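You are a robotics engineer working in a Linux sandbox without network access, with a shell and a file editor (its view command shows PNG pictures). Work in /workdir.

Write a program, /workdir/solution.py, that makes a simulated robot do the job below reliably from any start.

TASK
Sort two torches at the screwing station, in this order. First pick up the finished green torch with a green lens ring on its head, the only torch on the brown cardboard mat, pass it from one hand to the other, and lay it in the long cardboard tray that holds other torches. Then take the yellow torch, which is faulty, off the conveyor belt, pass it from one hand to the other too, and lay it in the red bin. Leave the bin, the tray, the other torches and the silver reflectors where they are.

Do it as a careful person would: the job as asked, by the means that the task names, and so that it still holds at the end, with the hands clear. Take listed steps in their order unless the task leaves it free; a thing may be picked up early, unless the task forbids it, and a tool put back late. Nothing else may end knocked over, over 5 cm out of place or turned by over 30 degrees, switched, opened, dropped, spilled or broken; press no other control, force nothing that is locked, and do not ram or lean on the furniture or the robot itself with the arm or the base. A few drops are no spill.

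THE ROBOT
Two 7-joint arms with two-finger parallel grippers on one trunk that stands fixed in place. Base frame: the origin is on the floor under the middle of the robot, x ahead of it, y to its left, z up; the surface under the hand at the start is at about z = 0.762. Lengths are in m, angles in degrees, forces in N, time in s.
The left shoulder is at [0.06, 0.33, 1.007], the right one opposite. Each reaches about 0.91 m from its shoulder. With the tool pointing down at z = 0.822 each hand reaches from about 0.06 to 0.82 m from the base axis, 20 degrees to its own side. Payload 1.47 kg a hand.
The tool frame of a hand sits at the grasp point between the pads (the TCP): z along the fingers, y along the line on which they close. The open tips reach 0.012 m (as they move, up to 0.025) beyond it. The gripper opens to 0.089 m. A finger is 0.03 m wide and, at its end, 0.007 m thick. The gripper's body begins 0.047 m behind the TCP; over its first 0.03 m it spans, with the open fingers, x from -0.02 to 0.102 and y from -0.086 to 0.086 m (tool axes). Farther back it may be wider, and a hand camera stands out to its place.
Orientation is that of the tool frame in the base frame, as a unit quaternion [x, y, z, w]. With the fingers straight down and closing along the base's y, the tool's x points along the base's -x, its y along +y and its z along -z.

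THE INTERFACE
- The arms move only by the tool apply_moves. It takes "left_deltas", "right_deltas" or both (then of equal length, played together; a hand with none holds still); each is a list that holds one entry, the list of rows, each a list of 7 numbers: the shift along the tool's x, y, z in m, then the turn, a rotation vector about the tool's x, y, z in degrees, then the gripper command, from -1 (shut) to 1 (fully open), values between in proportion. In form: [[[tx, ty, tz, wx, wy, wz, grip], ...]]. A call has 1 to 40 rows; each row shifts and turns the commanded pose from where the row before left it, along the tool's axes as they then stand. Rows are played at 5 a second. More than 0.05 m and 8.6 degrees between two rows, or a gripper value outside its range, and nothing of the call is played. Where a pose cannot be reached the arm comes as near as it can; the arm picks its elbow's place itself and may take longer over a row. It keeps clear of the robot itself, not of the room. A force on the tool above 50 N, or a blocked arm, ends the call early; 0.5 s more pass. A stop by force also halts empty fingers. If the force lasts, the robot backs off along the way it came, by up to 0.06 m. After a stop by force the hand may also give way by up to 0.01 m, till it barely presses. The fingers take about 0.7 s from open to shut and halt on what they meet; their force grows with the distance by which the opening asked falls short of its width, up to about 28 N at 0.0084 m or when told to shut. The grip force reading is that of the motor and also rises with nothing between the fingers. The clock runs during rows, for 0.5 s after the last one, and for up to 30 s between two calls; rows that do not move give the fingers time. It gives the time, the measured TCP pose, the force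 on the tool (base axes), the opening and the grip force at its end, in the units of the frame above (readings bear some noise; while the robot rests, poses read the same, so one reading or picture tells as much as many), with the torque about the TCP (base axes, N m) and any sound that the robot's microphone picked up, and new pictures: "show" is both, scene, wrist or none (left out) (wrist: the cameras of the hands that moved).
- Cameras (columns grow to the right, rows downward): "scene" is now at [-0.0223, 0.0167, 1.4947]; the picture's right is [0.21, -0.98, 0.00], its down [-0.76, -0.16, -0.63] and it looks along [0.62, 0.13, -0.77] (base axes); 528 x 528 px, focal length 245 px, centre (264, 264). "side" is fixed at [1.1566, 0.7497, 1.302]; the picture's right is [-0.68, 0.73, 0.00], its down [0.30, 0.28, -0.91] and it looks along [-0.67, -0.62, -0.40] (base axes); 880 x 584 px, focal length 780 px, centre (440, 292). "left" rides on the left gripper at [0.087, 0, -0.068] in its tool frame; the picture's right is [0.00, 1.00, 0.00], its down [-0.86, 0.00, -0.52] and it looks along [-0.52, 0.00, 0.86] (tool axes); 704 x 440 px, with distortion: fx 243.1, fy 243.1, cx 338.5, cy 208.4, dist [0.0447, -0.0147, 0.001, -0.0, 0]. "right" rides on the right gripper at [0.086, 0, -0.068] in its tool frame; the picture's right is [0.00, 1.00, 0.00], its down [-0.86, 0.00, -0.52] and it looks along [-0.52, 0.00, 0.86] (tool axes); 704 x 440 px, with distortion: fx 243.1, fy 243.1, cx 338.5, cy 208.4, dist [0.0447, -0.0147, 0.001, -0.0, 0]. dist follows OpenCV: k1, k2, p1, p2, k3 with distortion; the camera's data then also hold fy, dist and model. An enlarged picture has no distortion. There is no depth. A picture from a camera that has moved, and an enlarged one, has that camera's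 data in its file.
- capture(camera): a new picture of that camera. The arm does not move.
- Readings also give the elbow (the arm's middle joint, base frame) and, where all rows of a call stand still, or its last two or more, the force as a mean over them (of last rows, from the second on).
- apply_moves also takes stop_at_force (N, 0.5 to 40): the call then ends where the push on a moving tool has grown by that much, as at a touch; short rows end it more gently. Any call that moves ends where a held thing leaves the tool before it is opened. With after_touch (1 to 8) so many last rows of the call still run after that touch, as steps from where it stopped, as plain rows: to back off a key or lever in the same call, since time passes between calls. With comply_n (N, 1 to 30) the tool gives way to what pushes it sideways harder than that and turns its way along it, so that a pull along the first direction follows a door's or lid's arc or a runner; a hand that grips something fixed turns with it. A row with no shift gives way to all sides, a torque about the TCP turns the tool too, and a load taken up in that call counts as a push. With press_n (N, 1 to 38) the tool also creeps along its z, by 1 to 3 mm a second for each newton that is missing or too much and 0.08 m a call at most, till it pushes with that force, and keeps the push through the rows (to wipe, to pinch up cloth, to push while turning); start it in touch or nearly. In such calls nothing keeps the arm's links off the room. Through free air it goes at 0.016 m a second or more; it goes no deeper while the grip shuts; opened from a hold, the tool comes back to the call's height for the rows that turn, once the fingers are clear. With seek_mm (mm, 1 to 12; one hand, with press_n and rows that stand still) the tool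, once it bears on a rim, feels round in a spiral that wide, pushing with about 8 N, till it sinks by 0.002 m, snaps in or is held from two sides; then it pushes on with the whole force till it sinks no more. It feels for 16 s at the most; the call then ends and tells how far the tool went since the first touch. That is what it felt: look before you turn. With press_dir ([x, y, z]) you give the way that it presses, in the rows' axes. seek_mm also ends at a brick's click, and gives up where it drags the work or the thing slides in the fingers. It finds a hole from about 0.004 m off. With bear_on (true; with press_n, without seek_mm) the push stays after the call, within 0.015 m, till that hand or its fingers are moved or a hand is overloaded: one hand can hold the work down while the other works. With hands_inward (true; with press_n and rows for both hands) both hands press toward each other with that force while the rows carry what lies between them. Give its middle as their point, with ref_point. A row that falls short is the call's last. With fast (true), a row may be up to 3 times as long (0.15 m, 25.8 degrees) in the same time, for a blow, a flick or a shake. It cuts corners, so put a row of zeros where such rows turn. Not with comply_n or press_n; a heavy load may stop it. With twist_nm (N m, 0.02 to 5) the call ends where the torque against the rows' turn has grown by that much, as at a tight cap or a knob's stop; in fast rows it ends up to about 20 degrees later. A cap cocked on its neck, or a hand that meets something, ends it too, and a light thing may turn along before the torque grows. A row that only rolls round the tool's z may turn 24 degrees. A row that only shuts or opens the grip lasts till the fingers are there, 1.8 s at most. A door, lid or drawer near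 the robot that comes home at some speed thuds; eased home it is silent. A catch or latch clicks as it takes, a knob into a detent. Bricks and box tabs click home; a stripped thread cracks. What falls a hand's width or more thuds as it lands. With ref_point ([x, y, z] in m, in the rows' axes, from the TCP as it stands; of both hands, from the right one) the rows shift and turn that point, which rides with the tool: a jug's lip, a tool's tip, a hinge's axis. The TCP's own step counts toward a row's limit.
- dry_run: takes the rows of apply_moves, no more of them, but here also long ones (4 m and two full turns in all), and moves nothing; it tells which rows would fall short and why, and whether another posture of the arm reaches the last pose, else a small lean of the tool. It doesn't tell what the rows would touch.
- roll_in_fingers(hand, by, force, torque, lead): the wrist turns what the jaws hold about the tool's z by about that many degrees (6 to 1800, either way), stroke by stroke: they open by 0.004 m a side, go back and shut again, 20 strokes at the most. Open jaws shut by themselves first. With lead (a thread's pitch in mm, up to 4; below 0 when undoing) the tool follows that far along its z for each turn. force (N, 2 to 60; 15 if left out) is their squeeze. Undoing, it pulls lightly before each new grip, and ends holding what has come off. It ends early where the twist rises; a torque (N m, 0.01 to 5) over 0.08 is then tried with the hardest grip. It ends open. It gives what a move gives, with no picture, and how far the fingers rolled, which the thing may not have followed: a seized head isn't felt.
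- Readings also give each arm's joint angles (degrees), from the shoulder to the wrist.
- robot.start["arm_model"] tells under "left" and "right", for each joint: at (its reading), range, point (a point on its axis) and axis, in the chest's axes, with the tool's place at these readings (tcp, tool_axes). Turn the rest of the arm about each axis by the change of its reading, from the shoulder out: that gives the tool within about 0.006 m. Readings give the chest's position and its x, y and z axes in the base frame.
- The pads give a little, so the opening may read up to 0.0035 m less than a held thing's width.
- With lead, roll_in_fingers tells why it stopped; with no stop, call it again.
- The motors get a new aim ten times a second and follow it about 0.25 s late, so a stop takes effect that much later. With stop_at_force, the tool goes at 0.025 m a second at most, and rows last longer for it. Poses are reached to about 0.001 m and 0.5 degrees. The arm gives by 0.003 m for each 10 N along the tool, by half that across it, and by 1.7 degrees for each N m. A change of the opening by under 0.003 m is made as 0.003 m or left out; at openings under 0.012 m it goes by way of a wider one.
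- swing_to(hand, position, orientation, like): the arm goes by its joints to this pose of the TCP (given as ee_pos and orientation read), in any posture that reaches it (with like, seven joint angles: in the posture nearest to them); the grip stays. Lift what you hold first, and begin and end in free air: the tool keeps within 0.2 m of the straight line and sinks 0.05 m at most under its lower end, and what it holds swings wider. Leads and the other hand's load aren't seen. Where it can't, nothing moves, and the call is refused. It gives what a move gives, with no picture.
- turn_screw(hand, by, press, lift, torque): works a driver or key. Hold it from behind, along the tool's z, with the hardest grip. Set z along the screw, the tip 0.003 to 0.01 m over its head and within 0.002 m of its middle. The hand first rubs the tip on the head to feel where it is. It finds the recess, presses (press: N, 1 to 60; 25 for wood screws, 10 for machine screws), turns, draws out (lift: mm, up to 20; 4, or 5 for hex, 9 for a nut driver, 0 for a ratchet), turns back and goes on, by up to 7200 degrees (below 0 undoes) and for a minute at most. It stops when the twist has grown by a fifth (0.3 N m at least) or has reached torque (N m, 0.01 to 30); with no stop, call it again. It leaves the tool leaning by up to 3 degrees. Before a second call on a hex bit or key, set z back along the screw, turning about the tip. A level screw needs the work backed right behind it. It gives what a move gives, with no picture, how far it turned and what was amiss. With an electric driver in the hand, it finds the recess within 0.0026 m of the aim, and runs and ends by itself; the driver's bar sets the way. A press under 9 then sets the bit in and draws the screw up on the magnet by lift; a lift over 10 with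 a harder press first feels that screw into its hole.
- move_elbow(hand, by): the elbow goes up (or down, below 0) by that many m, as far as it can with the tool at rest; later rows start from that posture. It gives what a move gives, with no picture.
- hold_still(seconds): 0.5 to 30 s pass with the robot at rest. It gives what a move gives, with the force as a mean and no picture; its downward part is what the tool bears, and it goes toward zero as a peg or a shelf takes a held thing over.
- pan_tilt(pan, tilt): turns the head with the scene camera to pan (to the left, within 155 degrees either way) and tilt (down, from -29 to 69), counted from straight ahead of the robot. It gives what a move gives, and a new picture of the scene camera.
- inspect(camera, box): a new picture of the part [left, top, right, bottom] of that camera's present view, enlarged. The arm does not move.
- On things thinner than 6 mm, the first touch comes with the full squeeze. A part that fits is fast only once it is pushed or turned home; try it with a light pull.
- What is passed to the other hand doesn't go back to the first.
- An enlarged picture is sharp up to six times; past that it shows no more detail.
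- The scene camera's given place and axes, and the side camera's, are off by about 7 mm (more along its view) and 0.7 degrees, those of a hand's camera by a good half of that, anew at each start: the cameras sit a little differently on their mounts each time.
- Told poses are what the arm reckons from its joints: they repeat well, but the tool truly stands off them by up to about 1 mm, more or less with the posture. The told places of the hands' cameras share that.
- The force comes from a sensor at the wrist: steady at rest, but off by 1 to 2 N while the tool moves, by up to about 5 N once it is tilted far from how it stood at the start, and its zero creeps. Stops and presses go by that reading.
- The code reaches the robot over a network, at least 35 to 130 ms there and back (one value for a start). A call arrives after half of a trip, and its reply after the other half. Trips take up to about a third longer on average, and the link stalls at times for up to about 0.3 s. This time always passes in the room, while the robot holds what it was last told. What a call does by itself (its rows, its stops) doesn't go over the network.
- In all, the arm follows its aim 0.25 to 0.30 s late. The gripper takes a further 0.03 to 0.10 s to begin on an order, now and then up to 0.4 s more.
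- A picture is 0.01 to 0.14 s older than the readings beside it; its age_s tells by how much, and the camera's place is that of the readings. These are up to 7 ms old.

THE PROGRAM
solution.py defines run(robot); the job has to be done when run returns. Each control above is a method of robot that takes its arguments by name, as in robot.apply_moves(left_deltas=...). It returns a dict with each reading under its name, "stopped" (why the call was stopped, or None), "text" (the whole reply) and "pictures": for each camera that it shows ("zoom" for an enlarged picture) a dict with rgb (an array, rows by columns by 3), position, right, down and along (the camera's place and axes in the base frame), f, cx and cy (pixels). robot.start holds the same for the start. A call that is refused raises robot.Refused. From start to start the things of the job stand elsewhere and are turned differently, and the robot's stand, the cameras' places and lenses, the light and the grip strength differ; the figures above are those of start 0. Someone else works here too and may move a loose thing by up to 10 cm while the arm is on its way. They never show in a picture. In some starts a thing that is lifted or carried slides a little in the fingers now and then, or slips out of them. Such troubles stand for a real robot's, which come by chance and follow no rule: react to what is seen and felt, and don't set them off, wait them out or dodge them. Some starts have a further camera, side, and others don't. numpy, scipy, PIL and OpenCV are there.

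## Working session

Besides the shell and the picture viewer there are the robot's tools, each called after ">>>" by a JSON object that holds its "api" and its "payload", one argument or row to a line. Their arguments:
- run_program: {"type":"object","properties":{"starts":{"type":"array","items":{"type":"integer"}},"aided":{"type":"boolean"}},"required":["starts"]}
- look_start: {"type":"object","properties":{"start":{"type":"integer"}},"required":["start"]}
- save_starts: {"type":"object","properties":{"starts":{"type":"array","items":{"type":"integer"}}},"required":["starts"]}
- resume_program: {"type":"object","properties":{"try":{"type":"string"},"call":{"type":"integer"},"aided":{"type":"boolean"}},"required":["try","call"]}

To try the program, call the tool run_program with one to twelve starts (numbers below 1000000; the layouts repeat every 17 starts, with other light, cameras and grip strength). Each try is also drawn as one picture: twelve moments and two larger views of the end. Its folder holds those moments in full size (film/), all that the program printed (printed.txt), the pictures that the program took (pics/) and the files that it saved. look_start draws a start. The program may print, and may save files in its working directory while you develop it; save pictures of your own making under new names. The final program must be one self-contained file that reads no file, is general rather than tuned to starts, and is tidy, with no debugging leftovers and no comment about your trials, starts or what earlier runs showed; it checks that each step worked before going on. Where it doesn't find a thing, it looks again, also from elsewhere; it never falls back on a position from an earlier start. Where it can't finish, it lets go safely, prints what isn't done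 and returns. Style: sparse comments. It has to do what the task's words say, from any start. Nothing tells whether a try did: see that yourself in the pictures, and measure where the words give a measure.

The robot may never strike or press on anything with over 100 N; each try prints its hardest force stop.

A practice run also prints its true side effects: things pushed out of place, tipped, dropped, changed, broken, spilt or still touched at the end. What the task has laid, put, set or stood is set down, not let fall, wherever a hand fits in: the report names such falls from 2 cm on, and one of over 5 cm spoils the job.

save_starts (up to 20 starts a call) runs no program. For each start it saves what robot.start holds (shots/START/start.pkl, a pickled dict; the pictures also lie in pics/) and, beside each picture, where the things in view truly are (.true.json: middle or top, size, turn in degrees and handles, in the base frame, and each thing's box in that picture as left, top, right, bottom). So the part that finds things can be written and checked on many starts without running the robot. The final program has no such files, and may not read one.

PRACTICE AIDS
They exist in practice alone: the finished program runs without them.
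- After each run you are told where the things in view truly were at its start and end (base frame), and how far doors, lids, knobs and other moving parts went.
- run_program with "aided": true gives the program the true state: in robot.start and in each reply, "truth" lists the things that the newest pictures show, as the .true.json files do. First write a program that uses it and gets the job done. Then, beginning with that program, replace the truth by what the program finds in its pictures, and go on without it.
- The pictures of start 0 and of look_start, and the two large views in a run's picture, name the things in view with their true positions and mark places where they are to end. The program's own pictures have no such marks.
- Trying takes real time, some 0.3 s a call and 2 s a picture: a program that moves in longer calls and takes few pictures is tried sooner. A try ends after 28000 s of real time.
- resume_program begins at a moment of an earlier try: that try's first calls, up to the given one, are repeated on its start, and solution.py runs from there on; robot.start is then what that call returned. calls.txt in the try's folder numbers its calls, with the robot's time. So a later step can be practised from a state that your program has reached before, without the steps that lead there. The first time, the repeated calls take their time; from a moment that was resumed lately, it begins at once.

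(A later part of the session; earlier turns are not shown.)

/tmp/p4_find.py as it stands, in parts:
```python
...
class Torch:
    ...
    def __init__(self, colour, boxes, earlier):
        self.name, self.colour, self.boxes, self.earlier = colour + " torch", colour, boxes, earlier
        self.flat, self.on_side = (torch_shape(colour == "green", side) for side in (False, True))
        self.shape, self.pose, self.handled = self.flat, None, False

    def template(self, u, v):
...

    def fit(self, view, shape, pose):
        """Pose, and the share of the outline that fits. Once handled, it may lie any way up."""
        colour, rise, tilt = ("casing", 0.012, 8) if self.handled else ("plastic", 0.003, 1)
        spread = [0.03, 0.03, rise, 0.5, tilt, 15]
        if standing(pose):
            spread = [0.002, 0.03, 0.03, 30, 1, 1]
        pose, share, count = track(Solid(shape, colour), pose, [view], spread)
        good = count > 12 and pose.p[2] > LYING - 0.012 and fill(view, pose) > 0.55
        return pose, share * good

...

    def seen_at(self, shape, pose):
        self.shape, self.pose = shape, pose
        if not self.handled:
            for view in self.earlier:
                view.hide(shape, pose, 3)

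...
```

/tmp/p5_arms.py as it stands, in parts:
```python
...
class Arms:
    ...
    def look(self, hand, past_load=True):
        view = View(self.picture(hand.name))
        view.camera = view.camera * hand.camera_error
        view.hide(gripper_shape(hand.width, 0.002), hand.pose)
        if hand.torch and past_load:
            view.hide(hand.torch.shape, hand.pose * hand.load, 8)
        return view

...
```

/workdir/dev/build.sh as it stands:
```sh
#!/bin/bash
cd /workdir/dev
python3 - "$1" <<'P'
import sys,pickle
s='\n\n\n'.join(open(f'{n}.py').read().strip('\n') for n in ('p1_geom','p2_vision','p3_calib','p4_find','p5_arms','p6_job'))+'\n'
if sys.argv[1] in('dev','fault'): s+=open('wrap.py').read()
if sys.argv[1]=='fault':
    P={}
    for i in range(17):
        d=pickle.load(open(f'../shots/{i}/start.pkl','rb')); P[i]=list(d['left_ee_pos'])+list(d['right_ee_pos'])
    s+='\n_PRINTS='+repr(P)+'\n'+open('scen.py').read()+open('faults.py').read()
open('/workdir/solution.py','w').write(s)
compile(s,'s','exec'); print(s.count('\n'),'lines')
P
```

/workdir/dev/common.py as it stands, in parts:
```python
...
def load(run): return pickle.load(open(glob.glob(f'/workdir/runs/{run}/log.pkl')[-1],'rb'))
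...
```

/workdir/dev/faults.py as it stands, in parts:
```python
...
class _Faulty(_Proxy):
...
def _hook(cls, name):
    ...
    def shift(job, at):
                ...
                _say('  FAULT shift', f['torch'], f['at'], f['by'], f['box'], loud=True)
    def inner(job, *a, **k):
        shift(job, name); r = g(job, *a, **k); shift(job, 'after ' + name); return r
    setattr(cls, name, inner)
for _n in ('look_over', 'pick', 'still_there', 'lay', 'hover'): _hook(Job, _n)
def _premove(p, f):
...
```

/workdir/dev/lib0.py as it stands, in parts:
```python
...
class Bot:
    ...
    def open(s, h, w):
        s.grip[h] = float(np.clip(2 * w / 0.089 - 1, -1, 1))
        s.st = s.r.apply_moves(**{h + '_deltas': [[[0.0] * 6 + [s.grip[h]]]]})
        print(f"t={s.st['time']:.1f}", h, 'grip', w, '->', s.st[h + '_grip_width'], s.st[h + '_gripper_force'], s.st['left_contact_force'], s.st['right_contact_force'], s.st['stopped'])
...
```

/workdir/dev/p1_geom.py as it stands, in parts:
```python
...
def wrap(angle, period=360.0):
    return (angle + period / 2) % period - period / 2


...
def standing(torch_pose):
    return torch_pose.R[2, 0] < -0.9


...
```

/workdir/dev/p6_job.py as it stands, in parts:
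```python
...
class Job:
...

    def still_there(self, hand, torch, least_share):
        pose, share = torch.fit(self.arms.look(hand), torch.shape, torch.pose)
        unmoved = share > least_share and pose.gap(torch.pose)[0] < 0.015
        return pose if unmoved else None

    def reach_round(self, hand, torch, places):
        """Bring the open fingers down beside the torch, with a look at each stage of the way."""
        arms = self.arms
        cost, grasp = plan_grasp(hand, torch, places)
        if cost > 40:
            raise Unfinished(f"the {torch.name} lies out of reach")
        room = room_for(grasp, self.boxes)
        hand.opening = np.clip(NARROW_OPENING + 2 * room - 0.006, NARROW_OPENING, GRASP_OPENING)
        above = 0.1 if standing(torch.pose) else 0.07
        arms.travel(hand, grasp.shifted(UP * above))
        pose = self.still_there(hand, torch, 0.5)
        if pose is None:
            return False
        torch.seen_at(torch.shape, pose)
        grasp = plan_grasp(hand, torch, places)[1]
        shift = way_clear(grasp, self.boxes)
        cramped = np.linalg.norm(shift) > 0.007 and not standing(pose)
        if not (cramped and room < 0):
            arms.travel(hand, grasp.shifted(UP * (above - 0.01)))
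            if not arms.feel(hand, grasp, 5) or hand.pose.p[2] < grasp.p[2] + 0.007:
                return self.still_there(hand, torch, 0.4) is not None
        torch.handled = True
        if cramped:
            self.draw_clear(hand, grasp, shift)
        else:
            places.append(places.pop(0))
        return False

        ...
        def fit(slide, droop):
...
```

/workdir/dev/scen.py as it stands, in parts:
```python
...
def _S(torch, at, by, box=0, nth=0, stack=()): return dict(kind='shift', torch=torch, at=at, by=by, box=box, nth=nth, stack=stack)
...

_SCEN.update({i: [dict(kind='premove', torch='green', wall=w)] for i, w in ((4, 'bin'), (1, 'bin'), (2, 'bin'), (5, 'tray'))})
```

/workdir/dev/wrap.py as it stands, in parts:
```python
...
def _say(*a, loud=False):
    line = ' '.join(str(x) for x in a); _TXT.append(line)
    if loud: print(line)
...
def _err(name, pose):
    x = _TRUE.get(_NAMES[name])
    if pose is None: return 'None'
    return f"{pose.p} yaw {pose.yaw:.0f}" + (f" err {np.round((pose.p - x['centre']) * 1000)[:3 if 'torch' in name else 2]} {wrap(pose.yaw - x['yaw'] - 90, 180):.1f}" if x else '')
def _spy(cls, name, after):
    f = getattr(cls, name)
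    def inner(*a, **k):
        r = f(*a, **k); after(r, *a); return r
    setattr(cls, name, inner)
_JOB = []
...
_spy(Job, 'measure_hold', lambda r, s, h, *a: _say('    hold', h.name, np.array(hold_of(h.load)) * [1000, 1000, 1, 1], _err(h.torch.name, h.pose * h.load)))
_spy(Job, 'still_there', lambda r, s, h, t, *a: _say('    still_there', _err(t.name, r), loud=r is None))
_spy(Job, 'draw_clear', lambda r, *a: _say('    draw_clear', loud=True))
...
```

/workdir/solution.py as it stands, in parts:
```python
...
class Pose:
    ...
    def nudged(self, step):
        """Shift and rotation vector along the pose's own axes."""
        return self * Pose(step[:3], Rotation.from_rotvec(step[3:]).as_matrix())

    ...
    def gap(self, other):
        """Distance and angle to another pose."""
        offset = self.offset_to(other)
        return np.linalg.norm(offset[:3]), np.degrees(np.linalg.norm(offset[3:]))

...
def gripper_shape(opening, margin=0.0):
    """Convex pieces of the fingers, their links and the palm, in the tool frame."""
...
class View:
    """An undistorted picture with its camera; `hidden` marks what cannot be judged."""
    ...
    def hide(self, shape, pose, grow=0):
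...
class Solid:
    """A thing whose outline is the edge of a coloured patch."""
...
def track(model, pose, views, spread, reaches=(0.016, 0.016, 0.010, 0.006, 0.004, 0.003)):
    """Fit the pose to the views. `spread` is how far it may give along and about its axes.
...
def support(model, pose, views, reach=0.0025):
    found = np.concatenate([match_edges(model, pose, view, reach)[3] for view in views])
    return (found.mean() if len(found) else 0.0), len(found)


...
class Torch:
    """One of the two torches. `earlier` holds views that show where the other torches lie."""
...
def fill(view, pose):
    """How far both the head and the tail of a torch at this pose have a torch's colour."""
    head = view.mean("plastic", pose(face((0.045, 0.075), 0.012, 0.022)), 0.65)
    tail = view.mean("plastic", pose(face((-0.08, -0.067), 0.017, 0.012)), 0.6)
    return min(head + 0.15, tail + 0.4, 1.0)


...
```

View /tmp/r.png

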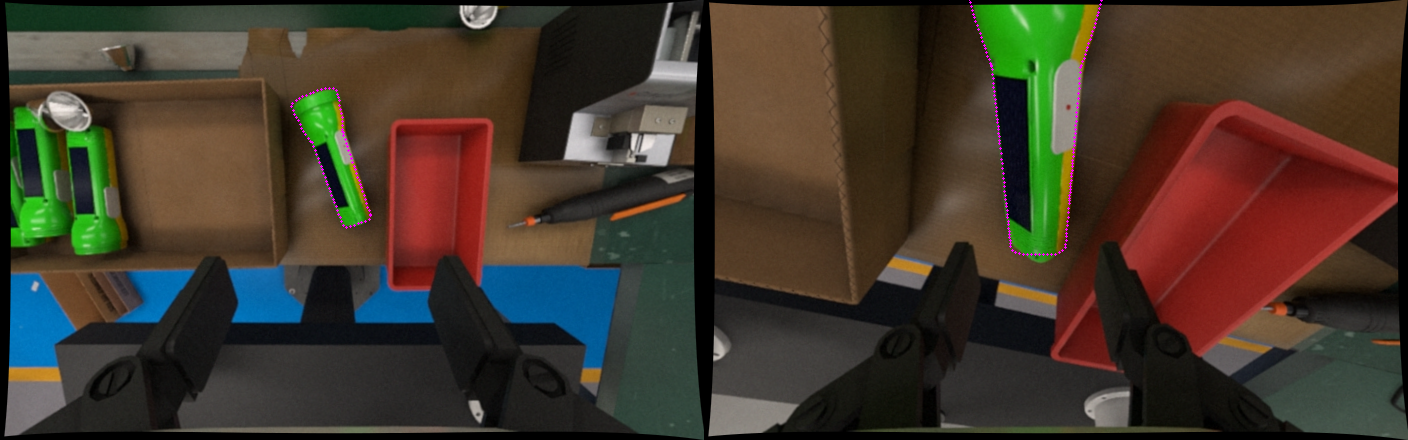

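```bash
cd /workdir; cat > dev/t_roll2.py <<'P'
import pickle,sys,glob,numpy as np,cv2
sys.path.insert(0,'/workdir')
from solution import *
def mkview(e):
    v=View(e['pic']); h=e['cam']; v.camera=v.camera*Pose(*e['fix'][h])
    tool=Pose(e['st'][h+'_ee_pos'],Rotation.from_quat(e['st'][h+'_orientation']).as_matrix())
    v.hide(gripper_shape(e['st'][h+'_grip_width'],0.002),tool); return v
t=Torch('green',[],[]); t.handled=True
for run in ('019_start4','018_start4','018_start5','019_start1','014_start4'):
  L=pickle.load(open(f'/workdir/runs/{run}/log.pkl','rb')); n=0
  for i,e in enumerate(L):
    if 'still_there' in e['tag'] and 18<i<36:
        n+=1
        if n>5: break
        v=mkview(e); p=Pose(*e['poses']['green torch'])
        tr=[x for x in e['truth'] if x['name']=='green-ringed torch']
        if not tr or np.linalg.norm(p.p-tr[0]['centre'])>0.03: continue
        out=[]
        for sp in ([0.03,0.03,0.012,0.5,8,15],[0.03,0.03,0.003,0.5,1,15],[0.01,0.01,0.001,0.5,0.5,5]):
            q,share,count=track(Solid(t.flat,'casing'),p,[v],sp)
            out.append('%s s%.2f f%.2f'%(np.round((q.p-tr[0]['centre'])*1000).astype(int),share,fill(v,q)))
        print(run,i,'known %.2f'%support(Solid(t.flat,'casing'),p,[v],0.004)[0],np.round((p.p-tr[0]['centre'])*1000).astype(int),' | '.join(out))
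P
python3 dev/t_roll2.py
```

```text
019_start4 22 known 1.00 [ 1  1 -1] [-3  0 -3] s1.00 f1.00 | [-2  1 -3] s1.00 f1.00 | [-2  1 -2] s1.00 f1.00
019_start4 24 known 0.59 [1 0 3] [-23  -6 -21] s0.48 f0.85 | [1 0 2] s0.55 f1.00 | [2 0 3] s0.56 f1.00
019_start4 26 known 0.61 [0 0 4] [-2 -1 -2] s0.61 f1.00 | [1 0 2] s0.57 f1.00 | [2 0 4] s0.57 f1.00
019_start4 28 known 0.62 [0 0 2] [ 19  -6 -55] s0.57 f1.00 | [-30 -13 -12] s0.22 f0.43 | [0 0 3] s0.64 f1.00
019_start4 30 known 0.64 [1 0 3] [-36 -13 -25] s0.16 f0.21 | [-16  -8 -11] s0.48 f0.90 | [1 0 3] s0.63 f1.00
018_start4 22 known 1.00 [ 1  1 -1] [-3  1 -4] s1.00 f1.00 | [-2  1 -3] s1.00 f1.00 | [-1  1 -2] s1.00 f1.00
018_start4 24 known 1.00 [1 2 0] [-3  1 -3] s1.00 f1.00 | [-2  1 -3] s1.00 f1.00 | [-1  1 -1] s1.00 f1.00
018_start4 26 known 0.74 [0 1 2] [-1  0 -1] s0.71 f1.00 | [-1  0 -2] s0.76 f1.00 | [-1  0  0] s0.72 f1.00
018_start4 27 known 0.80 [-1  0 -1] [-1  0 -5] s0.78 f1.00 | [-1  0 -4] s0.79 f1.00 | [-1  0 -3] s0.77 f1.00
018_start5 22 known 0.98 [ 0  1 -1] [-2  0 -3] s0.99 f1.00 | [-2  0 -3] s0.99 f1.00 | [-1  0 -2] s0.99 f1.00
018_start5 24 known 0.83 [1 3 1] [ 0  1 -1] s0.81 f1.00 | [ 0  1 -1] s0.81 f1.00 | [0 2 0] s0.79 f1.00
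018_start5 25 known 0.78 [ 0  1 -1] [-1  1 -3] s0.79 f1.00 | [-1  1 -3] s0.77 f1.00 | [ 0  1 -2] s0.78 f0.97
019_start1 22 known 1.00 [ 2  3 -2] [ 0  1 -1] s1.00 f1.00 | [ 0  1 -1] s1.00 f1.00 | [-1  1 -2] s1.00 f1.00
019_start1 24 known 1.00 [1 3 0] [ 0  1 -1] s1.00 f1.00 | [0 1 0] s1.00 f1.00 | [0 1 0] s1.00 f1.00
019_start1 26 known 1.00 [1 3 0] [-1  1 -2] s1.00 f1.00 | [ 0  1 -1] s1.00 f1.00 | [1 1 0] s1.00 f1.00
019_start1 28 known 0.73 [0 2 4] [ 0  1 -1] s0.73 f1.00 | [0 1 0] s0.70 f1.00 | [0 1 3] s0.72 f1.00
019_start1 29 known 0.80 [ 0  1 -1] [ 0  0 -3] s0.79 f0.93 | [ 0  0 -3] s0.79 f0.93 | [ 0  0 -2] s0.78 f0.92
014_start4 19 known 0.76 [ 0 -2  3] [  5  -2 -13] s0.91 f1.00 | [ 2  1 -1] s0.61 f1.00 | [3 1 3] s0.59 f1.00
014_start4 21 known 0.81 [ 0 -1  4] [ -2  -1 -10] s0.86 f1.00 | [-1  1 -1] s0.71 f1.00 | [0 2 2] s0.71 f1.00
014_start4 23 known 0.84 [ 0 -2  3] [ -3  -1 -11] s0.90 f1.00 | [-1  1  0] s0.71 f1.00 | [-1  1  2] s0.72 f1.00
014_start4 25 known 0.79 [ 0 -2  4] [ -2  -1 -11] s0.85 f1.00 | [-2 -2 -2] s0.73 f1.00 | [-1  0  2] s0.61 f1.00
014_start4 27 known 0.80 [ 0 -2  3] [ -2  -1 -10] s0.87 f1.00 | [-1  0 -1] s0.75 f1.00 | [0 1 2] s0.72 f1.00
```

```bash
cd /workdir; cat > dev/t_roll3.py <<'P'
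import pickle,sys,glob,os,numpy as np,cv2
sys.path.insert(0,'/workdir')
from solution import *
def mkview(e):
    v=View(e['pic']); h=e['cam']; v.camera=v.camera*Pose(*e['fix'][h])
    tool=Pose(e['st'][h+'_ee_pos'],Rotation.from_quat(e['st'][h+'_orientation']).as_matrix())
    v.hide(gripper_shape(e['st'][h+'_grip_width'],0.002),tool); return v,tool
from collections import defaultdict
R=defaultdict(list)
for f in sorted(glob.glob('/workdir/runs/00[68]_*/log.pkl')):
  L=pickle.load(open(f,'rb'))
  for i,e in enumerate(L):
    if ('still_there' in e['tag'] or 'pick' in e['tag']) and 'poses' in e and e['cam']!='scene':
        v,tool=mkview(e)
        name=min(('green','yellow'),key=lambda n: np.linalg.norm(e['poses'][n+' torch'][0]-tool.p) if e['poses'][n+' torch'] else 9)
        t=Torch(name,[],[]); p=Pose(*e['poses'][name+' torch'])
        stage='high' if tool.p[2]>0.83 else 'low'
        for d in (0,-0.06,-0.04,-0.025,-0.012,0.012,0.025,0.04,0.06):
            p2=p.nudged([d,0,0,0,0,0]); p2.p[2]=p.p[2]
            q,share,count=track(Solid(t.flat,'plastic'),p2,[v],[0.01,0.01,0.001,0.5,0.5,5])
            ok=count>12 and fill(v,q)>0.55 and q.gap(p2)[0]<0.015
            R[stage,d].append((share*ok,q.gap(p)[0]))
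for k in sorted(R):
    a=np.array(R[k]); print(k,len(a),'share min/med/max',np.round(np.percentile(a[:,0],[0,50,100]),2),'err med/max',np.round(np.percentile(a[:,1],[50,100])*1000))
P
python3 dev/t_roll3.py
```

```text
('high', -0.06) 80 share min/med/max [0. 0. 0.] err med/max [51. 71.]
('high', -0.04) 80 share min/med/max [0.   0.   0.68] err med/max [25. 38.]
('high', -0.025) 80 share min/med/max [0. 0. 1.] err med/max [ 7. 30.]
('high', -0.012) 80 share min/med/max [0. 1. 1.] err med/max [ 2. 18.]
('high', 0) 80 share min/med/max [0. 1. 1.] err med/max [ 2. 25.]
('high', 0.012) 80 share min/med/max [0. 1. 1.] err med/max [ 3. 22.]
('high', 0.025) 80 share min/med/max [0. 0. 1.] err med/max [ 3. 23.]
('high', 0.04) 80 share min/med/max [0.   0.   0.51] err med/max [ 5. 51.]
('high', 0.06) 80 share min/med/max [0.   0.   0.71] err med/max [54. 67.]
('low', -0.06) 32 share min/med/max [0. 0. 0.] err med/max [54. 67.]
('low', -0.04) 32 share min/med/max [0.  0.  0.6] err med/max [25. 40.]
('low', -0.025) 32 share min/med/max [0.   0.   0.85] err med/max [10. 28.]
('low', -0.012) 32 share min/med/max [0.88 0.98 1.  ] err med/max [1. 3.]
('low', 0) 32 share min/med/max [0.86 0.97 1.  ] err med/max [1. 3.]
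('low', 0.012) 32 share min/med/max [0.86 0.97 1.  ] err med/max [1. 3.]
('low', 0.025) 32 share min/med/max [0. 0. 0.] err med/max [1. 3.]
('low', 0.04) 32 share min/med/max [0.   0.   0.87] err med/max [12. 35.]
('low', 0.06) 32 share min/med/max [0. 0. 0.] err med/max [39. 45.]
```

```bash
cd /workdir; python3 - <<'P'
def sub(p,*pairs):
    s=open(p).read()
    for a,b in pairs:
        assert s.count(a)==1,(p,a)
        s=s.replace(a,b)
    open(p,'w').write(s)
sub('dev/p4_find.py',
('''        self.shape, self.pose, self.handled = self.flat, None, False
''','''        self.shape, self.pose = self.flat, None
        self.handled = self.doubted = False
'''),
('''    def fit(self, view, shape, pose):
        """Pose, and the share of the outline that fits. Once handled, it may lie any way up."""
        colour, rise, tilt = ("casing", 0.012, 8) if self.handled else ("plastic", 0.003, 1)
        spread = [0.03, 0.03, rise, 0.5, tilt, 15]
        if standing(pose):
            spread = [0.002, 0.03, 0.03, 30, 1, 1]
''','''    def fit(self, view, shape, pose, close_up=False):
        """Pose, and the share of the outline that fits. Once handled, it may lie any way up."""
        colour, rise, tilt = ("casing", 0.012, 8) if self.handled else ("plastic", 0.003, 1)
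        spread = [0.01, 0.01, 0.001, 0.5, 0.5, 5] if close_up else [0.03, 0.03, rise, 0.5, tilt, 15]
        if standing(pose):
            spread = [0.002, 0.03, 0.03, 30, 1, 1]
'''),
('''    def seen_at(self, shape, pose):
''','''    def still_there(self, view):
        """Check the place from close by; less strictly once it has been looked for again."""
        pose, share = self.fit(view, self.shape, self.pose, close_up=True)
        least_share = 0.4 if self.handled or self.doubted else 0.8
        unmoved = share > least_share and pose.gap(self.pose)[0] < 0.015
        if unmoved:
            self.seen_at(self.shape, pose)
        else:
            self.doubted = True
        return unmoved

    def seen_at(self, shape, pose):
'''))
sub('dev/p6_job.py',
('''    def still_there(self, hand, torch, least_share):
        pose, share = torch.fit(self.arms.look(hand), torch.shape, torch.pose)
        unmoved = share > least_share and pose.gap(torch.pose)[0] < 0.015
        return pose if unmoved else None

''',''),
('''        pose = self.still_there(hand, torch, 0.5)
        if pose is None:
            return False
        torch.seen_at(torch.shape, pose)
''','''        if not torch.still_there(arms.look(hand)):
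            return False
'''),
("return self.still_there(hand, torch, 0.4) is not None","return torch.still_there(arms.look(hand))"))
sub('dev/wrap.py',("_spy(Job, 'still_there', lambda r, s, h, t, *a: _say('    still_there', _err(t.name, r), loud=r is None))",
"_spy(Torch, 'still_there', lambda r, t, v: _say('    still_there', r, _err(t.name, t.pose), 'share %.2f' % t.fit(v, t.shape, t.pose, True)[1], loud=not r))"))
sub('dev/faults.py',("    def inner(job, *a, **k):\n        shift(job, name); r = g(job, *a, **k); shift(job, 'after ' + name); return r",
"    def inner(me, *a, **k):\n        shift(_JOB[-1], name); r = g(me, *a, **k); shift(_JOB[-1], 'after ' + name); return r"),
("for _n in ('look_over', 'pick', 'still_there', 'lay', 'hover'): _hook(Job, _n)","for _n in ('look_over', 'pick', 'lay', 'hover'): _hook(Job, _n)\n_hook(Torch, 'still_there')"))
s=open('dev/scen.py').read(); s=s[:s.index('_SCEN.update')]
s+='''_SCEN[8] = [_S('green', 'still_there', (0.055, 0.0, 0), nth=1), _S('yellow', 'still_there', (0.05, 0.006, 0), nth=0)]
'''
open('dev/scen.py','w').write(s)
P
dev/build.sh fault
```

```text
1414 lines
```

>>> {"api": "run_program", "payload": {
  "starts": [8,1,2,15],
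  "aided": true
}}

```text
start 8: the program ran to its end; ended at 117 s after 91 calls; force stops 0; side effects: none; picture: runs/020_start8/film.png
truly, at the start (base frame, m): green-ringed torch middle [0.374, -0.035, 0.785], turned -90.0 degrees; cardboard tray top [0.348, 0.249, 0.766], turned -89.0 degrees; unscrewed torch middle [0.727, 0.056, 0.781], turned -83.0 degrees; red reject bin top [0.35, -0.2, 0.765], turned -98.0 degrees; reject bin middle [0.35, -0.2, 0.792], turned -98.0 degrees; feeder power switch middle [0.521, -0.407, 0.904], turned to 12.0 degrees (shut -12.0, open 12.0); screw feeder middle [0.458, -0.358, 0.832], turned -94.0 degrees; lens ring middle [0.454, -0.035, 0.793], turned -90.0 degrees; fitted reflector middle [0.441, -0.035, 0.788], turned -90.0 degrees; reflector middle [0.563, -0.208, 0.771], turned -68.0 degrees; screwdriver bit middle [0.293, -0.315, 0.781], turned to -0.0 degrees (shut 0.0, open 360.0); cardboard tray middle [0.348, 0.249, 0.795], turned -89.0 degrees; reflector middle [0.438, 0.3, 0.796], turned 17.0 degrees; screwed torch middle [0.336, 0.302, 0.787], turned 92.0 degrees; reflector middle [0.438, 0.339, 0.8], turned -32.0 degrees; reflector middle [0.51, 0.254, 0.773], turned 50.0 degrees
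truly, at the end (base frame, m): green-ringed torch middle [0.351, 0.158, 0.789], turned 92.0 degrees; cardboard tray top [0.348, 0.249, 0.766], turned -89.0 degrees; unscrewed torch middle [0.35, -0.2, 0.789], turned 82.0 degrees; red reject bin top [0.35, -0.2, 0.765], turned -98.0 degrees; torch switch middle [0.372, -0.203, 0.809], slid to -0.0 (shut 0.0, open 0.005); green-ringed torch switch middle [0.373, 0.159, 0.81], slid to -0.0 (shut 0.0, open 0.005); feeder power switch middle [0.521, -0.407, 0.904], turned to 12.0 degrees (shut -12.0, open 12.0); lens ring middle [0.431, 0.16, 0.796], turned 92.0 degrees; reflector middle [0.438, 0.3, 0.797], turned 17.0 degrees; fitted reflector middle [0.418, 0.161, 0.791], turned 86.0 degrees; screw feeder middle [0.458, -0.358, 0.832], turned -94.0 degrees; reflector middle [0.438, 0.339, 0.8], turned -32.0 degrees; reject bin middle [0.35, -0.2, 0.792], turned -98.0 degrees; cardboard tray middle [0.348, 0.249, 0.795], turned -89.0 degrees; screwed torch middle [0.336, 0.302, 0.787], turned 92.0 degrees; torch plug slider middle [0.288, -0.192, 0.795], slid to 0.0 (shut 0.0, open 0.016)
truly, parts that move: feeder power switch turns from -12 (shut) to 12 (open) degrees: 12 at the start, 12 to 12 on the way, 12 at the end; screwdriver bit turns from 0 (shut) to 360 (open) degrees: -0 at the start, -0 to -0 on the way, -0 at the end; green-ringed torch plug slider slides from 0 (shut) to 16 (open) mm: 0 at the start, 0 to 0 on the way, 0 at the end; green-ringed torch switch slides from 0 (shut) to 5 (open) mm: 0 at the start, 0 to 0 on the way, -0 at the end; screwdriver lever turns from 0 (shut) to 4 (open) degrees: -0 at the start, -0 to -0 on the way, -0 at the end; torch plug slider slides from 0 (shut) to 16 (open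) mm: 0 at the start, 0 to 0 on the way, 0 at the end; torch switch slides from 0 (shut) to 5 (open) mm: 0 at the start, 0 to 0 on the way, -0 at the end
  FAULT shift green still_there (0.055, 0.0, 0) 0
    still_there False [ 0.427 -0.035  0.787] yaw -0 err [53. -0.  2.] -0.0 share 0.87
  FAULT shift yellow still_there (0.05, 0.006, 0) 0
    still_there False [0.777 0.063 0.784] yaw 7 err [50.  7.  3.] -0.5 share 0.65
    find yellow torch True [0.729 0.057 0.784] yaw 7 err [2. 1. 3.] -0.4 share 1.00 94
scenario 8 unused [] calls 91 pics 40 t 116.8

start 1: the program ran to its end; ended at 163 s after 112 calls; force stops 0; side effects: none; picture: runs/020_start1/film.png
truly, at the start (base frame, m): green-ringed torch middle [0.424, -0.085, 0.785], turned -90.0 degrees; cardboard tray top [0.379, 0.275, 0.765], turned 97.0 degrees; unscrewed torch middle [0.777, 0.006, 0.781], turned -83.0 degrees; red reject bin top [0.397, -0.236, 0.765], turned -86.0 degrees; reflector middle [0.613, -0.258, 0.771], turned -68.0 degrees; feeder power switch middle [0.571, -0.457, 0.904], turned to 12.0 degrees (shut -12.0, open 12.0); screwed torch middle [0.402, 0.11, 0.787], turned 97.0 degrees; reflector middle [0.307, 0.095, 0.822], turned 169.0 degrees; screwed torch middle [0.379, 0.158, 0.787], turned -83.0 degrees; screw feeder middle [0.508, -0.408, 0.832], turned -94.0 degrees; screw middle [0.433, -0.401, 0.849], turned -94.0 degrees; screw middle [0.428, -0.401, 0.849], turned -94.0 degrees; screwed torch middle [0.396, 0.224, 0.787], turned -83.0 degrees; lens ring middle [0.504, -0.085, 0.793], turned -90.0 degrees; screw middle [0.522, -0.441, 0.84], turned -118.0 degrees; fitted reflector middle [0.491, -0.085, 0.788], turned -90.0 degrees
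truly, at the end (base frame, m): green-ringed torch middle [0.369, 0.364, 0.787], turned 99.0 degrees; cardboard tray top [0.379, 0.275, 0.765], turned 97.0 degrees; unscrewed torch middle [0.398, -0.235, 0.789], turned 94.0 degrees; red reject bin top [0.397, -0.236, 0.765], turned -86.0 degrees; torch switch middle [0.42, -0.234, 0.809], slid to -0.0 (shut 0.0, open 0.005); screwed torch middle [0.396, 0.224, 0.787], turned -83.0 degrees; torch plug slider middle [0.336, -0.239, 0.795], slid to 0.0 (shut 0.0, open 0.016); reject bin middle [0.397, -0.236, 0.792], turned -86.0 degrees; screwed torch middle [0.379, 0.158, 0.787], turned -83.0 degrees; reflector middle [0.307, 0.095, 0.822], turned 169.0 degrees; cardboard tray middle [0.379, 0.275, 0.794], turned 97.0 degrees; reflector middle [0.295, 0.218, 0.794], turned -152.0 degrees; reflector middle [0.299, 0.178, 0.797], turned 147.0 degrees; screwed torch middle [0.402, 0.11, 0.787], turned 97.0 degrees; lens ring middle [0.448, 0.376, 0.795], turned 99.0 degrees; fitted reflector middle [0.434, 0.376, 0.79], turned 95.0 degrees
truly, parts that move: feeder power switch turns from -12 (shut) to 12 (open) degrees: 12 at the start, 12 to 12 on the way, 12 at the end; screwdriver bit turns from 0 (shut) to 360 (open) degrees: -0 at the start, -0 to -0 on the way, -0 at the end; green-ringed torch plug slider slides from 0 (shut) to 16 (open) mm: 0 at the start, 0 to 0 on the way, 0 at the end; green-ringed torch switch slides from 0 (shut) to 5 (open) mm: 0 at the start, 0 to 0 on the way, -0 at the end; screwdriver lever turns from 0 (shut) to 4 (open) degrees: -0 at the start, -0 to -0 on the way, -0 at the end; torch plug slider slides from 0 (shut) to 16 (open) mm: 0 at the start, 0 to 0 on the way, 0 at the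 end; torch switch slides from 0 (shut) to 5 (open) mm: -0 at the start, -0 to -0 on the way, -0 at the end
  FAULT drop green ('hand_over', 'go') right [ 0.378 -0.084  0.951]
The green torch slipped out of the right hand; looking for it.
  FAULT drop yellow ('hand_over', 'go') left [0.726 0.    0.949]
The yellow torch slipped out of the left hand; looking for it.
scenario 1 unused [] calls 112 pics 41 t 163.4

start 2: the program ran to its end; ended at 165 s after 115 calls; force stops 0; side effects: none; picture: runs/020_start2/film.png
truly, at the start (base frame, m): green-ringed torch middle [0.424, -0.085, 0.785], turned -90.0 degrees; cardboard tray top [0.398, 0.199, 0.766], turned -89.0 degrees; unscrewed torch middle [0.777, 0.006, 0.781], turned -83.0 degrees; red reject bin top [0.428, -0.224, 0.765], turned 113.0 degrees; reject bin middle [0.428, -0.224, 0.792], turned 113.0 degrees; reflector middle [0.488, 0.25, 0.796], turned 17.0 degrees; cardboard tray middle [0.398, 0.199, 0.795], turned -89.0 degrees; screwed torch middle [0.386, 0.252, 0.787], turned 92.0 degrees; reflector middle [0.488, 0.289, 0.8], turned -32.0 degrees; fitted reflector middle [0.491, -0.085, 0.788], turned -90.0 degrees; lens ring middle [0.504, -0.085, 0.793], turned -90.0 degrees; screwed torch middle [0.409, 0.316, 0.787], turned 92.0 degrees; reflector middle [0.56, 0.204, 0.773], turned 50.0 degrees; reflector middle [0.488, 0.371, 0.823], turned -15.0 degrees; screwed torch middle [0.391, 0.366, 0.787], turned -89.0 degrees; screwdriver bit middle [0.343, -0.365, 0.781], turned to -0.0 degrees (shut 0.0, open 360.0)
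truly, at the end (base frame, m): green-ringed torch middle [0.401, 0.11, 0.789], turned 91.0 degrees; cardboard tray top [0.398, 0.199, 0.766], turned -89.0 degrees; unscrewed torch middle [0.428, -0.223, 0.789], turned 113.0 degrees; red reject bin top [0.428, -0.224, 0.765], turned 113.0 degrees; torch switch middle [0.448, -0.215, 0.809], slid to -0.0 (shut 0.0, open 0.005); torch plug slider middle [0.37, -0.247, 0.795], slid to 0.0 (shut 0.0, open 0.016); reflector middle [0.487, 0.25, 0.796], turned 17.0 degrees; green-ringed torch switch middle [0.423, 0.11, 0.81], slid to -0.0 (shut 0.0, open 0.005); screwed torch middle [0.386, 0.252, 0.787], turned 92.0 degrees; reflector middle [0.488, 0.289, 0.8], turned -32.0 degrees; reject bin middle [0.428, -0.224, 0.792], turned 113.0 degrees; cardboard tray middle [0.398, 0.199, 0.795], turned -89.0 degrees; reflector middle [0.488, 0.371, 0.822], turned -18.0 degrees; screwed torch middle [0.409, 0.316, 0.787], turned 92.0 degrees; lens ring middle [0.481, 0.112, 0.796], turned 91.0 degrees; fitted reflector middle [0.468, 0.112, 0.791], turned 86.0 degrees
truly, parts that move: screwdriver bit turns from 0 (shut) to 360 (open) degrees: -0 at the start, -0 to -0 on the way, -0 at the end; feeder power switch turns from -12 (shut) to 12 (open) degrees: 12 at the start, 12 to 12 on the way, 12 at the end; green-ringed torch plug slider slides from 0 (shut) to 16 (open) mm: 0 at the start, 0 to 0 on the way, 0 at the end; green-ringed torch switch slides from 0 (shut) to 5 (open) mm: -0 at the start, -0 to -0 on the way, -0 at the end; screwdriver lever turns from 0 (shut) to 4 (open) degrees: -0 at the start, -0 to -0 on the way, -0 at the end; direction switch slides from 0 (shut) to 6 (open) mm: 0 at the start, 0 to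 0 on the way, 0 at the end; torch plug slider slides from 0 (shut) to 16 (open) mm: 0 at the start, 0 to 0 on the way, 0 at the end; torch switch slides from 0 (shut) to 5 (open) mm: 0 at the start, 0 to 0 on the way, -0 at the end
  FAULT drop green ('hand_over', 'go') right [ 0.379 -0.085  0.95 ]
The green torch slipped out of the right hand; looking for it.
  FAULT drop yellow ('hand_over', 'go') left [0.728 0.    0.95 ]
The yellow torch slipped out of the left hand; looking for it.
    find yellow torch True [ 0.481 -0.065  0.79 ] yaw -2 err [1. 1. 5.] 0.3 share 1.00 79
scenario 2 unused [] calls 115 pics 42 t 165.2

start 15: the program crashed; ended at 130 s after 95 calls; force stops 0; side effects: belt torch was dropped, not set down; unscrewed torch was let fall 17 cm into its place; picture: runs/020_start15/film.png
truly, at the start (base frame, m): green-ringed torch middle [0.474, -0.085, 0.785], turned -90.0 degrees; cardboard tray top [0.448, 0.199, 0.766], turned -89.0 degrees; unscrewed torch middle [0.827, 0.006, 0.781], turned -83.0 degrees; red reject bin top [0.419, -0.243, 0.765], turned -98.0 degrees; reject bin middle [0.419, -0.243, 0.792], turned -98.0 degrees; fitted reflector middle [0.541, -0.085, 0.788], turned -90.0 degrees; lens ring middle [0.554, -0.085, 0.793], turned -90.0 degrees; screwdriver bit middle [0.393, -0.365, 0.781], turned to -0.0 degrees (shut 0.0, open 360.0); cardboard tray middle [0.448, 0.199, 0.795], turned -89.0 degrees; screw feeder middle [0.558, -0.408, 0.832], turned -94.0 degrees; screwed torch middle [0.436, 0.252, 0.787], turned 92.0 degrees; reflector middle [0.663, -0.258, 0.771], turned -68.0 degrees; feeder power switch middle [0.621, -0.457, 0.904], turned to 12.0 degrees (shut -12.0, open 12.0);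 reflector middle [0.538, 0.25, 0.796], turned 17.0 degrees; screwed torch middle [0.459, 0.316, 0.787], turned 92.0 degrees; reflector middle [0.538, 0.289, 0.8], turned -32.0 degrees
truly, at the end (base frame, m): green-ringed torch middle [0.452, 0.109, 0.789], turned 90.0 degrees; cardboard tray top [0.449, 0.199, 0.766], turned -88.0 degrees; unscrewed torch middle [0.514, -0.024, 0.786], turned -179.0 degrees; red reject bin top [0.419, -0.243, 0.765], turned -98.0 degrees; torch switch middle [0.537, -0.044, 0.787], slid to 0.0 (shut 0.0, open 0.005); lens ring middle [0.532, 0.109, 0.796], turned 90.0 degrees; fitted reflector middle [0.519, 0.108, 0.792], turned 92.0 degrees; green-ringed torch switch middle [0.473, 0.109, 0.81], slid to -0.0 (shut 0.0, open 0.005); green-ringed torch plug slider middle [0.389, 0.108, 0.795], slid to 0.0 (shut 0.0, open 0.016); cardboard tray middle [0.449, 0.199, 0.795], turned -88.0 degrees; reject bin middle [0.419, -0.243, 0.792], turned -98.0 degrees; reflector middle [0.61, 0.204, 0.773], turned 50.0 degrees; screwed torch middle [0.437, 0.252, 0.787], turned 92.0 degrees; reflector middle [0.538, 0.248, 0.795], turned 22.0 degrees; reflector middle [0.772, -0.132, 0.771], turned -93.0 degrees; reflector middle [0.663, -0.258, 0.771], turned -68.0 degrees
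truly, parts that move: screwdriver bit turns from 0 (shut) to 360 (open) degrees: -0 at the start, -0 to -0 on the way, -0 at the end; feeder power switch turns from -12 (shut) to 12 (open) degrees: 12 at the start, 12 to 12 on the way, 12 at the end; green-ringed torch plug slider slides from 0 (shut) to 16 (open) mm: 0 at the start, 0 to 0 on the way, 0 at the end; green-ringed torch switch slides from 0 (shut) to 5 (open) mm: 0 at the start, 0 to 0 on the way, -0 at the end; screwdriver lever turns from 0 (shut) to 4 (open) degrees: -0 at the start, -0 to -0 on the way, -0 at the end; torch plug slider slides from 0 (shut) to 16 (open) mm: 0 at the start, 0 to 0 on the way, 0 at the end; torch switch slides from 0 (shut) to 5 (open) mm: 0 at the start, 0 to 0 on the way, 0 at the end
  FAULT drop green ('hover', 'travel') left [ 0.527 -0.063  0.989]
The green torch slipped out of the left hand; looking for it.
  FAULT drop yellow ('hover', 'travel') right [ 0.523 -0.131  0.99 ]
The yellow torch slipped out of the right hand; looking for it.
    find yellow torch True [ 0.514 -0.022  0.788] yaw -4 err [-0.  2.  2.] 85.5 share 1.00 87
scenario 15 unused [] calls 95 pics 36 t 129.4
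Traceback (most recent call last):
  File "solution.py", line 1411, in run
    _run(p)
    ~~~~^^^
  File "solution.py", line 1231, in run
    job.sort(*job.todo[0])
    ~~~~~~~~^^^^^^^^^^^^^^
  File "solution.py", line 1194, in sort
    if not self.pick(hand, torch, middle_grips if taker else tail_grips):
           ~~~~~~~~~^^^^^^^^^^^^^^^^^^^^^^^^^^^^^^^^^^^^^^^^^^^^^^^^^^^^
  File "solution.py", line 1371, in inner
    shift(_JOB[-1], name); r = g(me, *a, **k); shift(_JOB[-1], 'after ' + name); return r
                               ~^^^^^^^^^^^^^
  File "solution.py", line 1050, in pick
    if not self.reach_round(hand, torch, places):
           ~~~~~~~~~~~~~~~~^^^^^^^^^^^^^^^^^^^^^
  File "solution.py", line 1021, in reach_round
    cramped = np.linalg.norm(shift) > 0.007 and not standing(pose)
                                                             ^^^^
NameError: name 'pose' is not defined. Did you mean: 'Pose'?
```

```bash
cd /workdir; sed -i 's/> 0.007 and not standing(pose)/> 0.007 and not standing(torch.pose)/' dev/p6_job.py; dev/build.sh final; cat > dev/lint.py <<'P'
import ast,dis,builtins,types,re,collections
src=open('/workdir/solution.py').read(); code=compile(src,'s','exec'); g={}; exec(code,g)
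def walk(c):
    yield c
    for k in c.co_consts:
        if isinstance(k,types.CodeType): yield from walk(k)
for c in walk(code):
    ins=list(dis.get_instructions(c))
    for i in ins:
        if i.opname=='LOAD_GLOBAL' and i.argval not in g and not hasattr(builtins,i.argval): print('undefined',c.co_name,i.argval)
        if i.opname=='LOAD_FAST_CHECK': print('maybe unbound',c.co_name,i.argval)
tree=ast.parse(src)
for f in ast.walk(tree):
    if isinstance(f,ast.FunctionDef):
        st={n.id for n in ast.walk(f) if isinstance(n,ast.Name) and isinstance(n.ctx,ast.Store)}|{a.arg for a in f.args.args}
        ld={n.id for n in ast.walk(f) if isinstance(n,ast.Name) and isinstance(n.ctx,ast.Load)}
        for n in st-ld-{'_','self'}: print('unused local',f.name,n)
words=collections.Counter(re.findall(r'\w+',src))
defined={n.name for n in ast.walk(tree) if isinstance(n,(ast.FunctionDef,ast.ClassDef))}|{n.attr for n in ast.walk(tree) if isinstance(n,ast.Attribute) and isinstance(n.ctx,ast.Store)}|{n.id for n in ast.walk(tree) if isinstance(n,ast.Name) and isinstance(n.ctx,ast.Store)}
print('defined once only',[n for n in defined|set(g) if words[n]==1])
import numpy as np,cv2
from scipy.spatial.transform import Rotation
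known=set(dir(np))|set(dir(np.ndarray))|set(dir(cv2))|set(dir(Rotation))|set(dir(list))|set(dir(dict))|set(dir(np.linalg))|defined
print('unknown attrs',{n.attr for n in ast.walk(tree) if isinstance(n,ast.Attribute)}-known)
# argument counts
sigs=collections.defaultdict(list)
for n in ast.walk(tree):
    if isinstance(n,ast.FunctionDef):
        a=n.args; m=bool(a.args) and a.args[0].arg=='self'
        sigs[n.name].append((len(a.args)-m-len(a.defaults), 99 if a.vararg else len(a.args)-m))
for n in ast.walk(tree):
    if isinstance(n,ast.Call):
        name=getattr(n.func,'attr',None) or getattr(n.func,'id',None)
        if name in sigs and name not in('mean','__init__') and not any(isinstance(a,ast.Starred) for a in n.args):
            k=len(n.args)
            if not any(lo<=k+len(n.keywords) and k<=hi for lo,hi in sigs[name]): print('args?',name,n.lineno)
print('long',[i+1 for i,l in enumerate(src.splitlines()) if len(l)>100])
P
python3 dev/lint.py; dev/build.sh fault
```

```text
1240 lines
unused local note_content view
defined once only ['__call__', 'run', '__mul__']
unknown attrs {'capture', 'Refused', 'move_elbow', 'args', 'hold_still', 'apply_moves'}
args? pose 290
args? pose 506
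args? pose 676
args? pose 677
args? pose 904
args? pose 909
args? pose 247
args? pose 630
args? pose 634
args? pose 647
args? pose 684
args? pose 199
args? pose 632
args? pose 263
args? pose 325
args? grip 1076
args? pose 459
args? pose 593
long []
1414 lines
```

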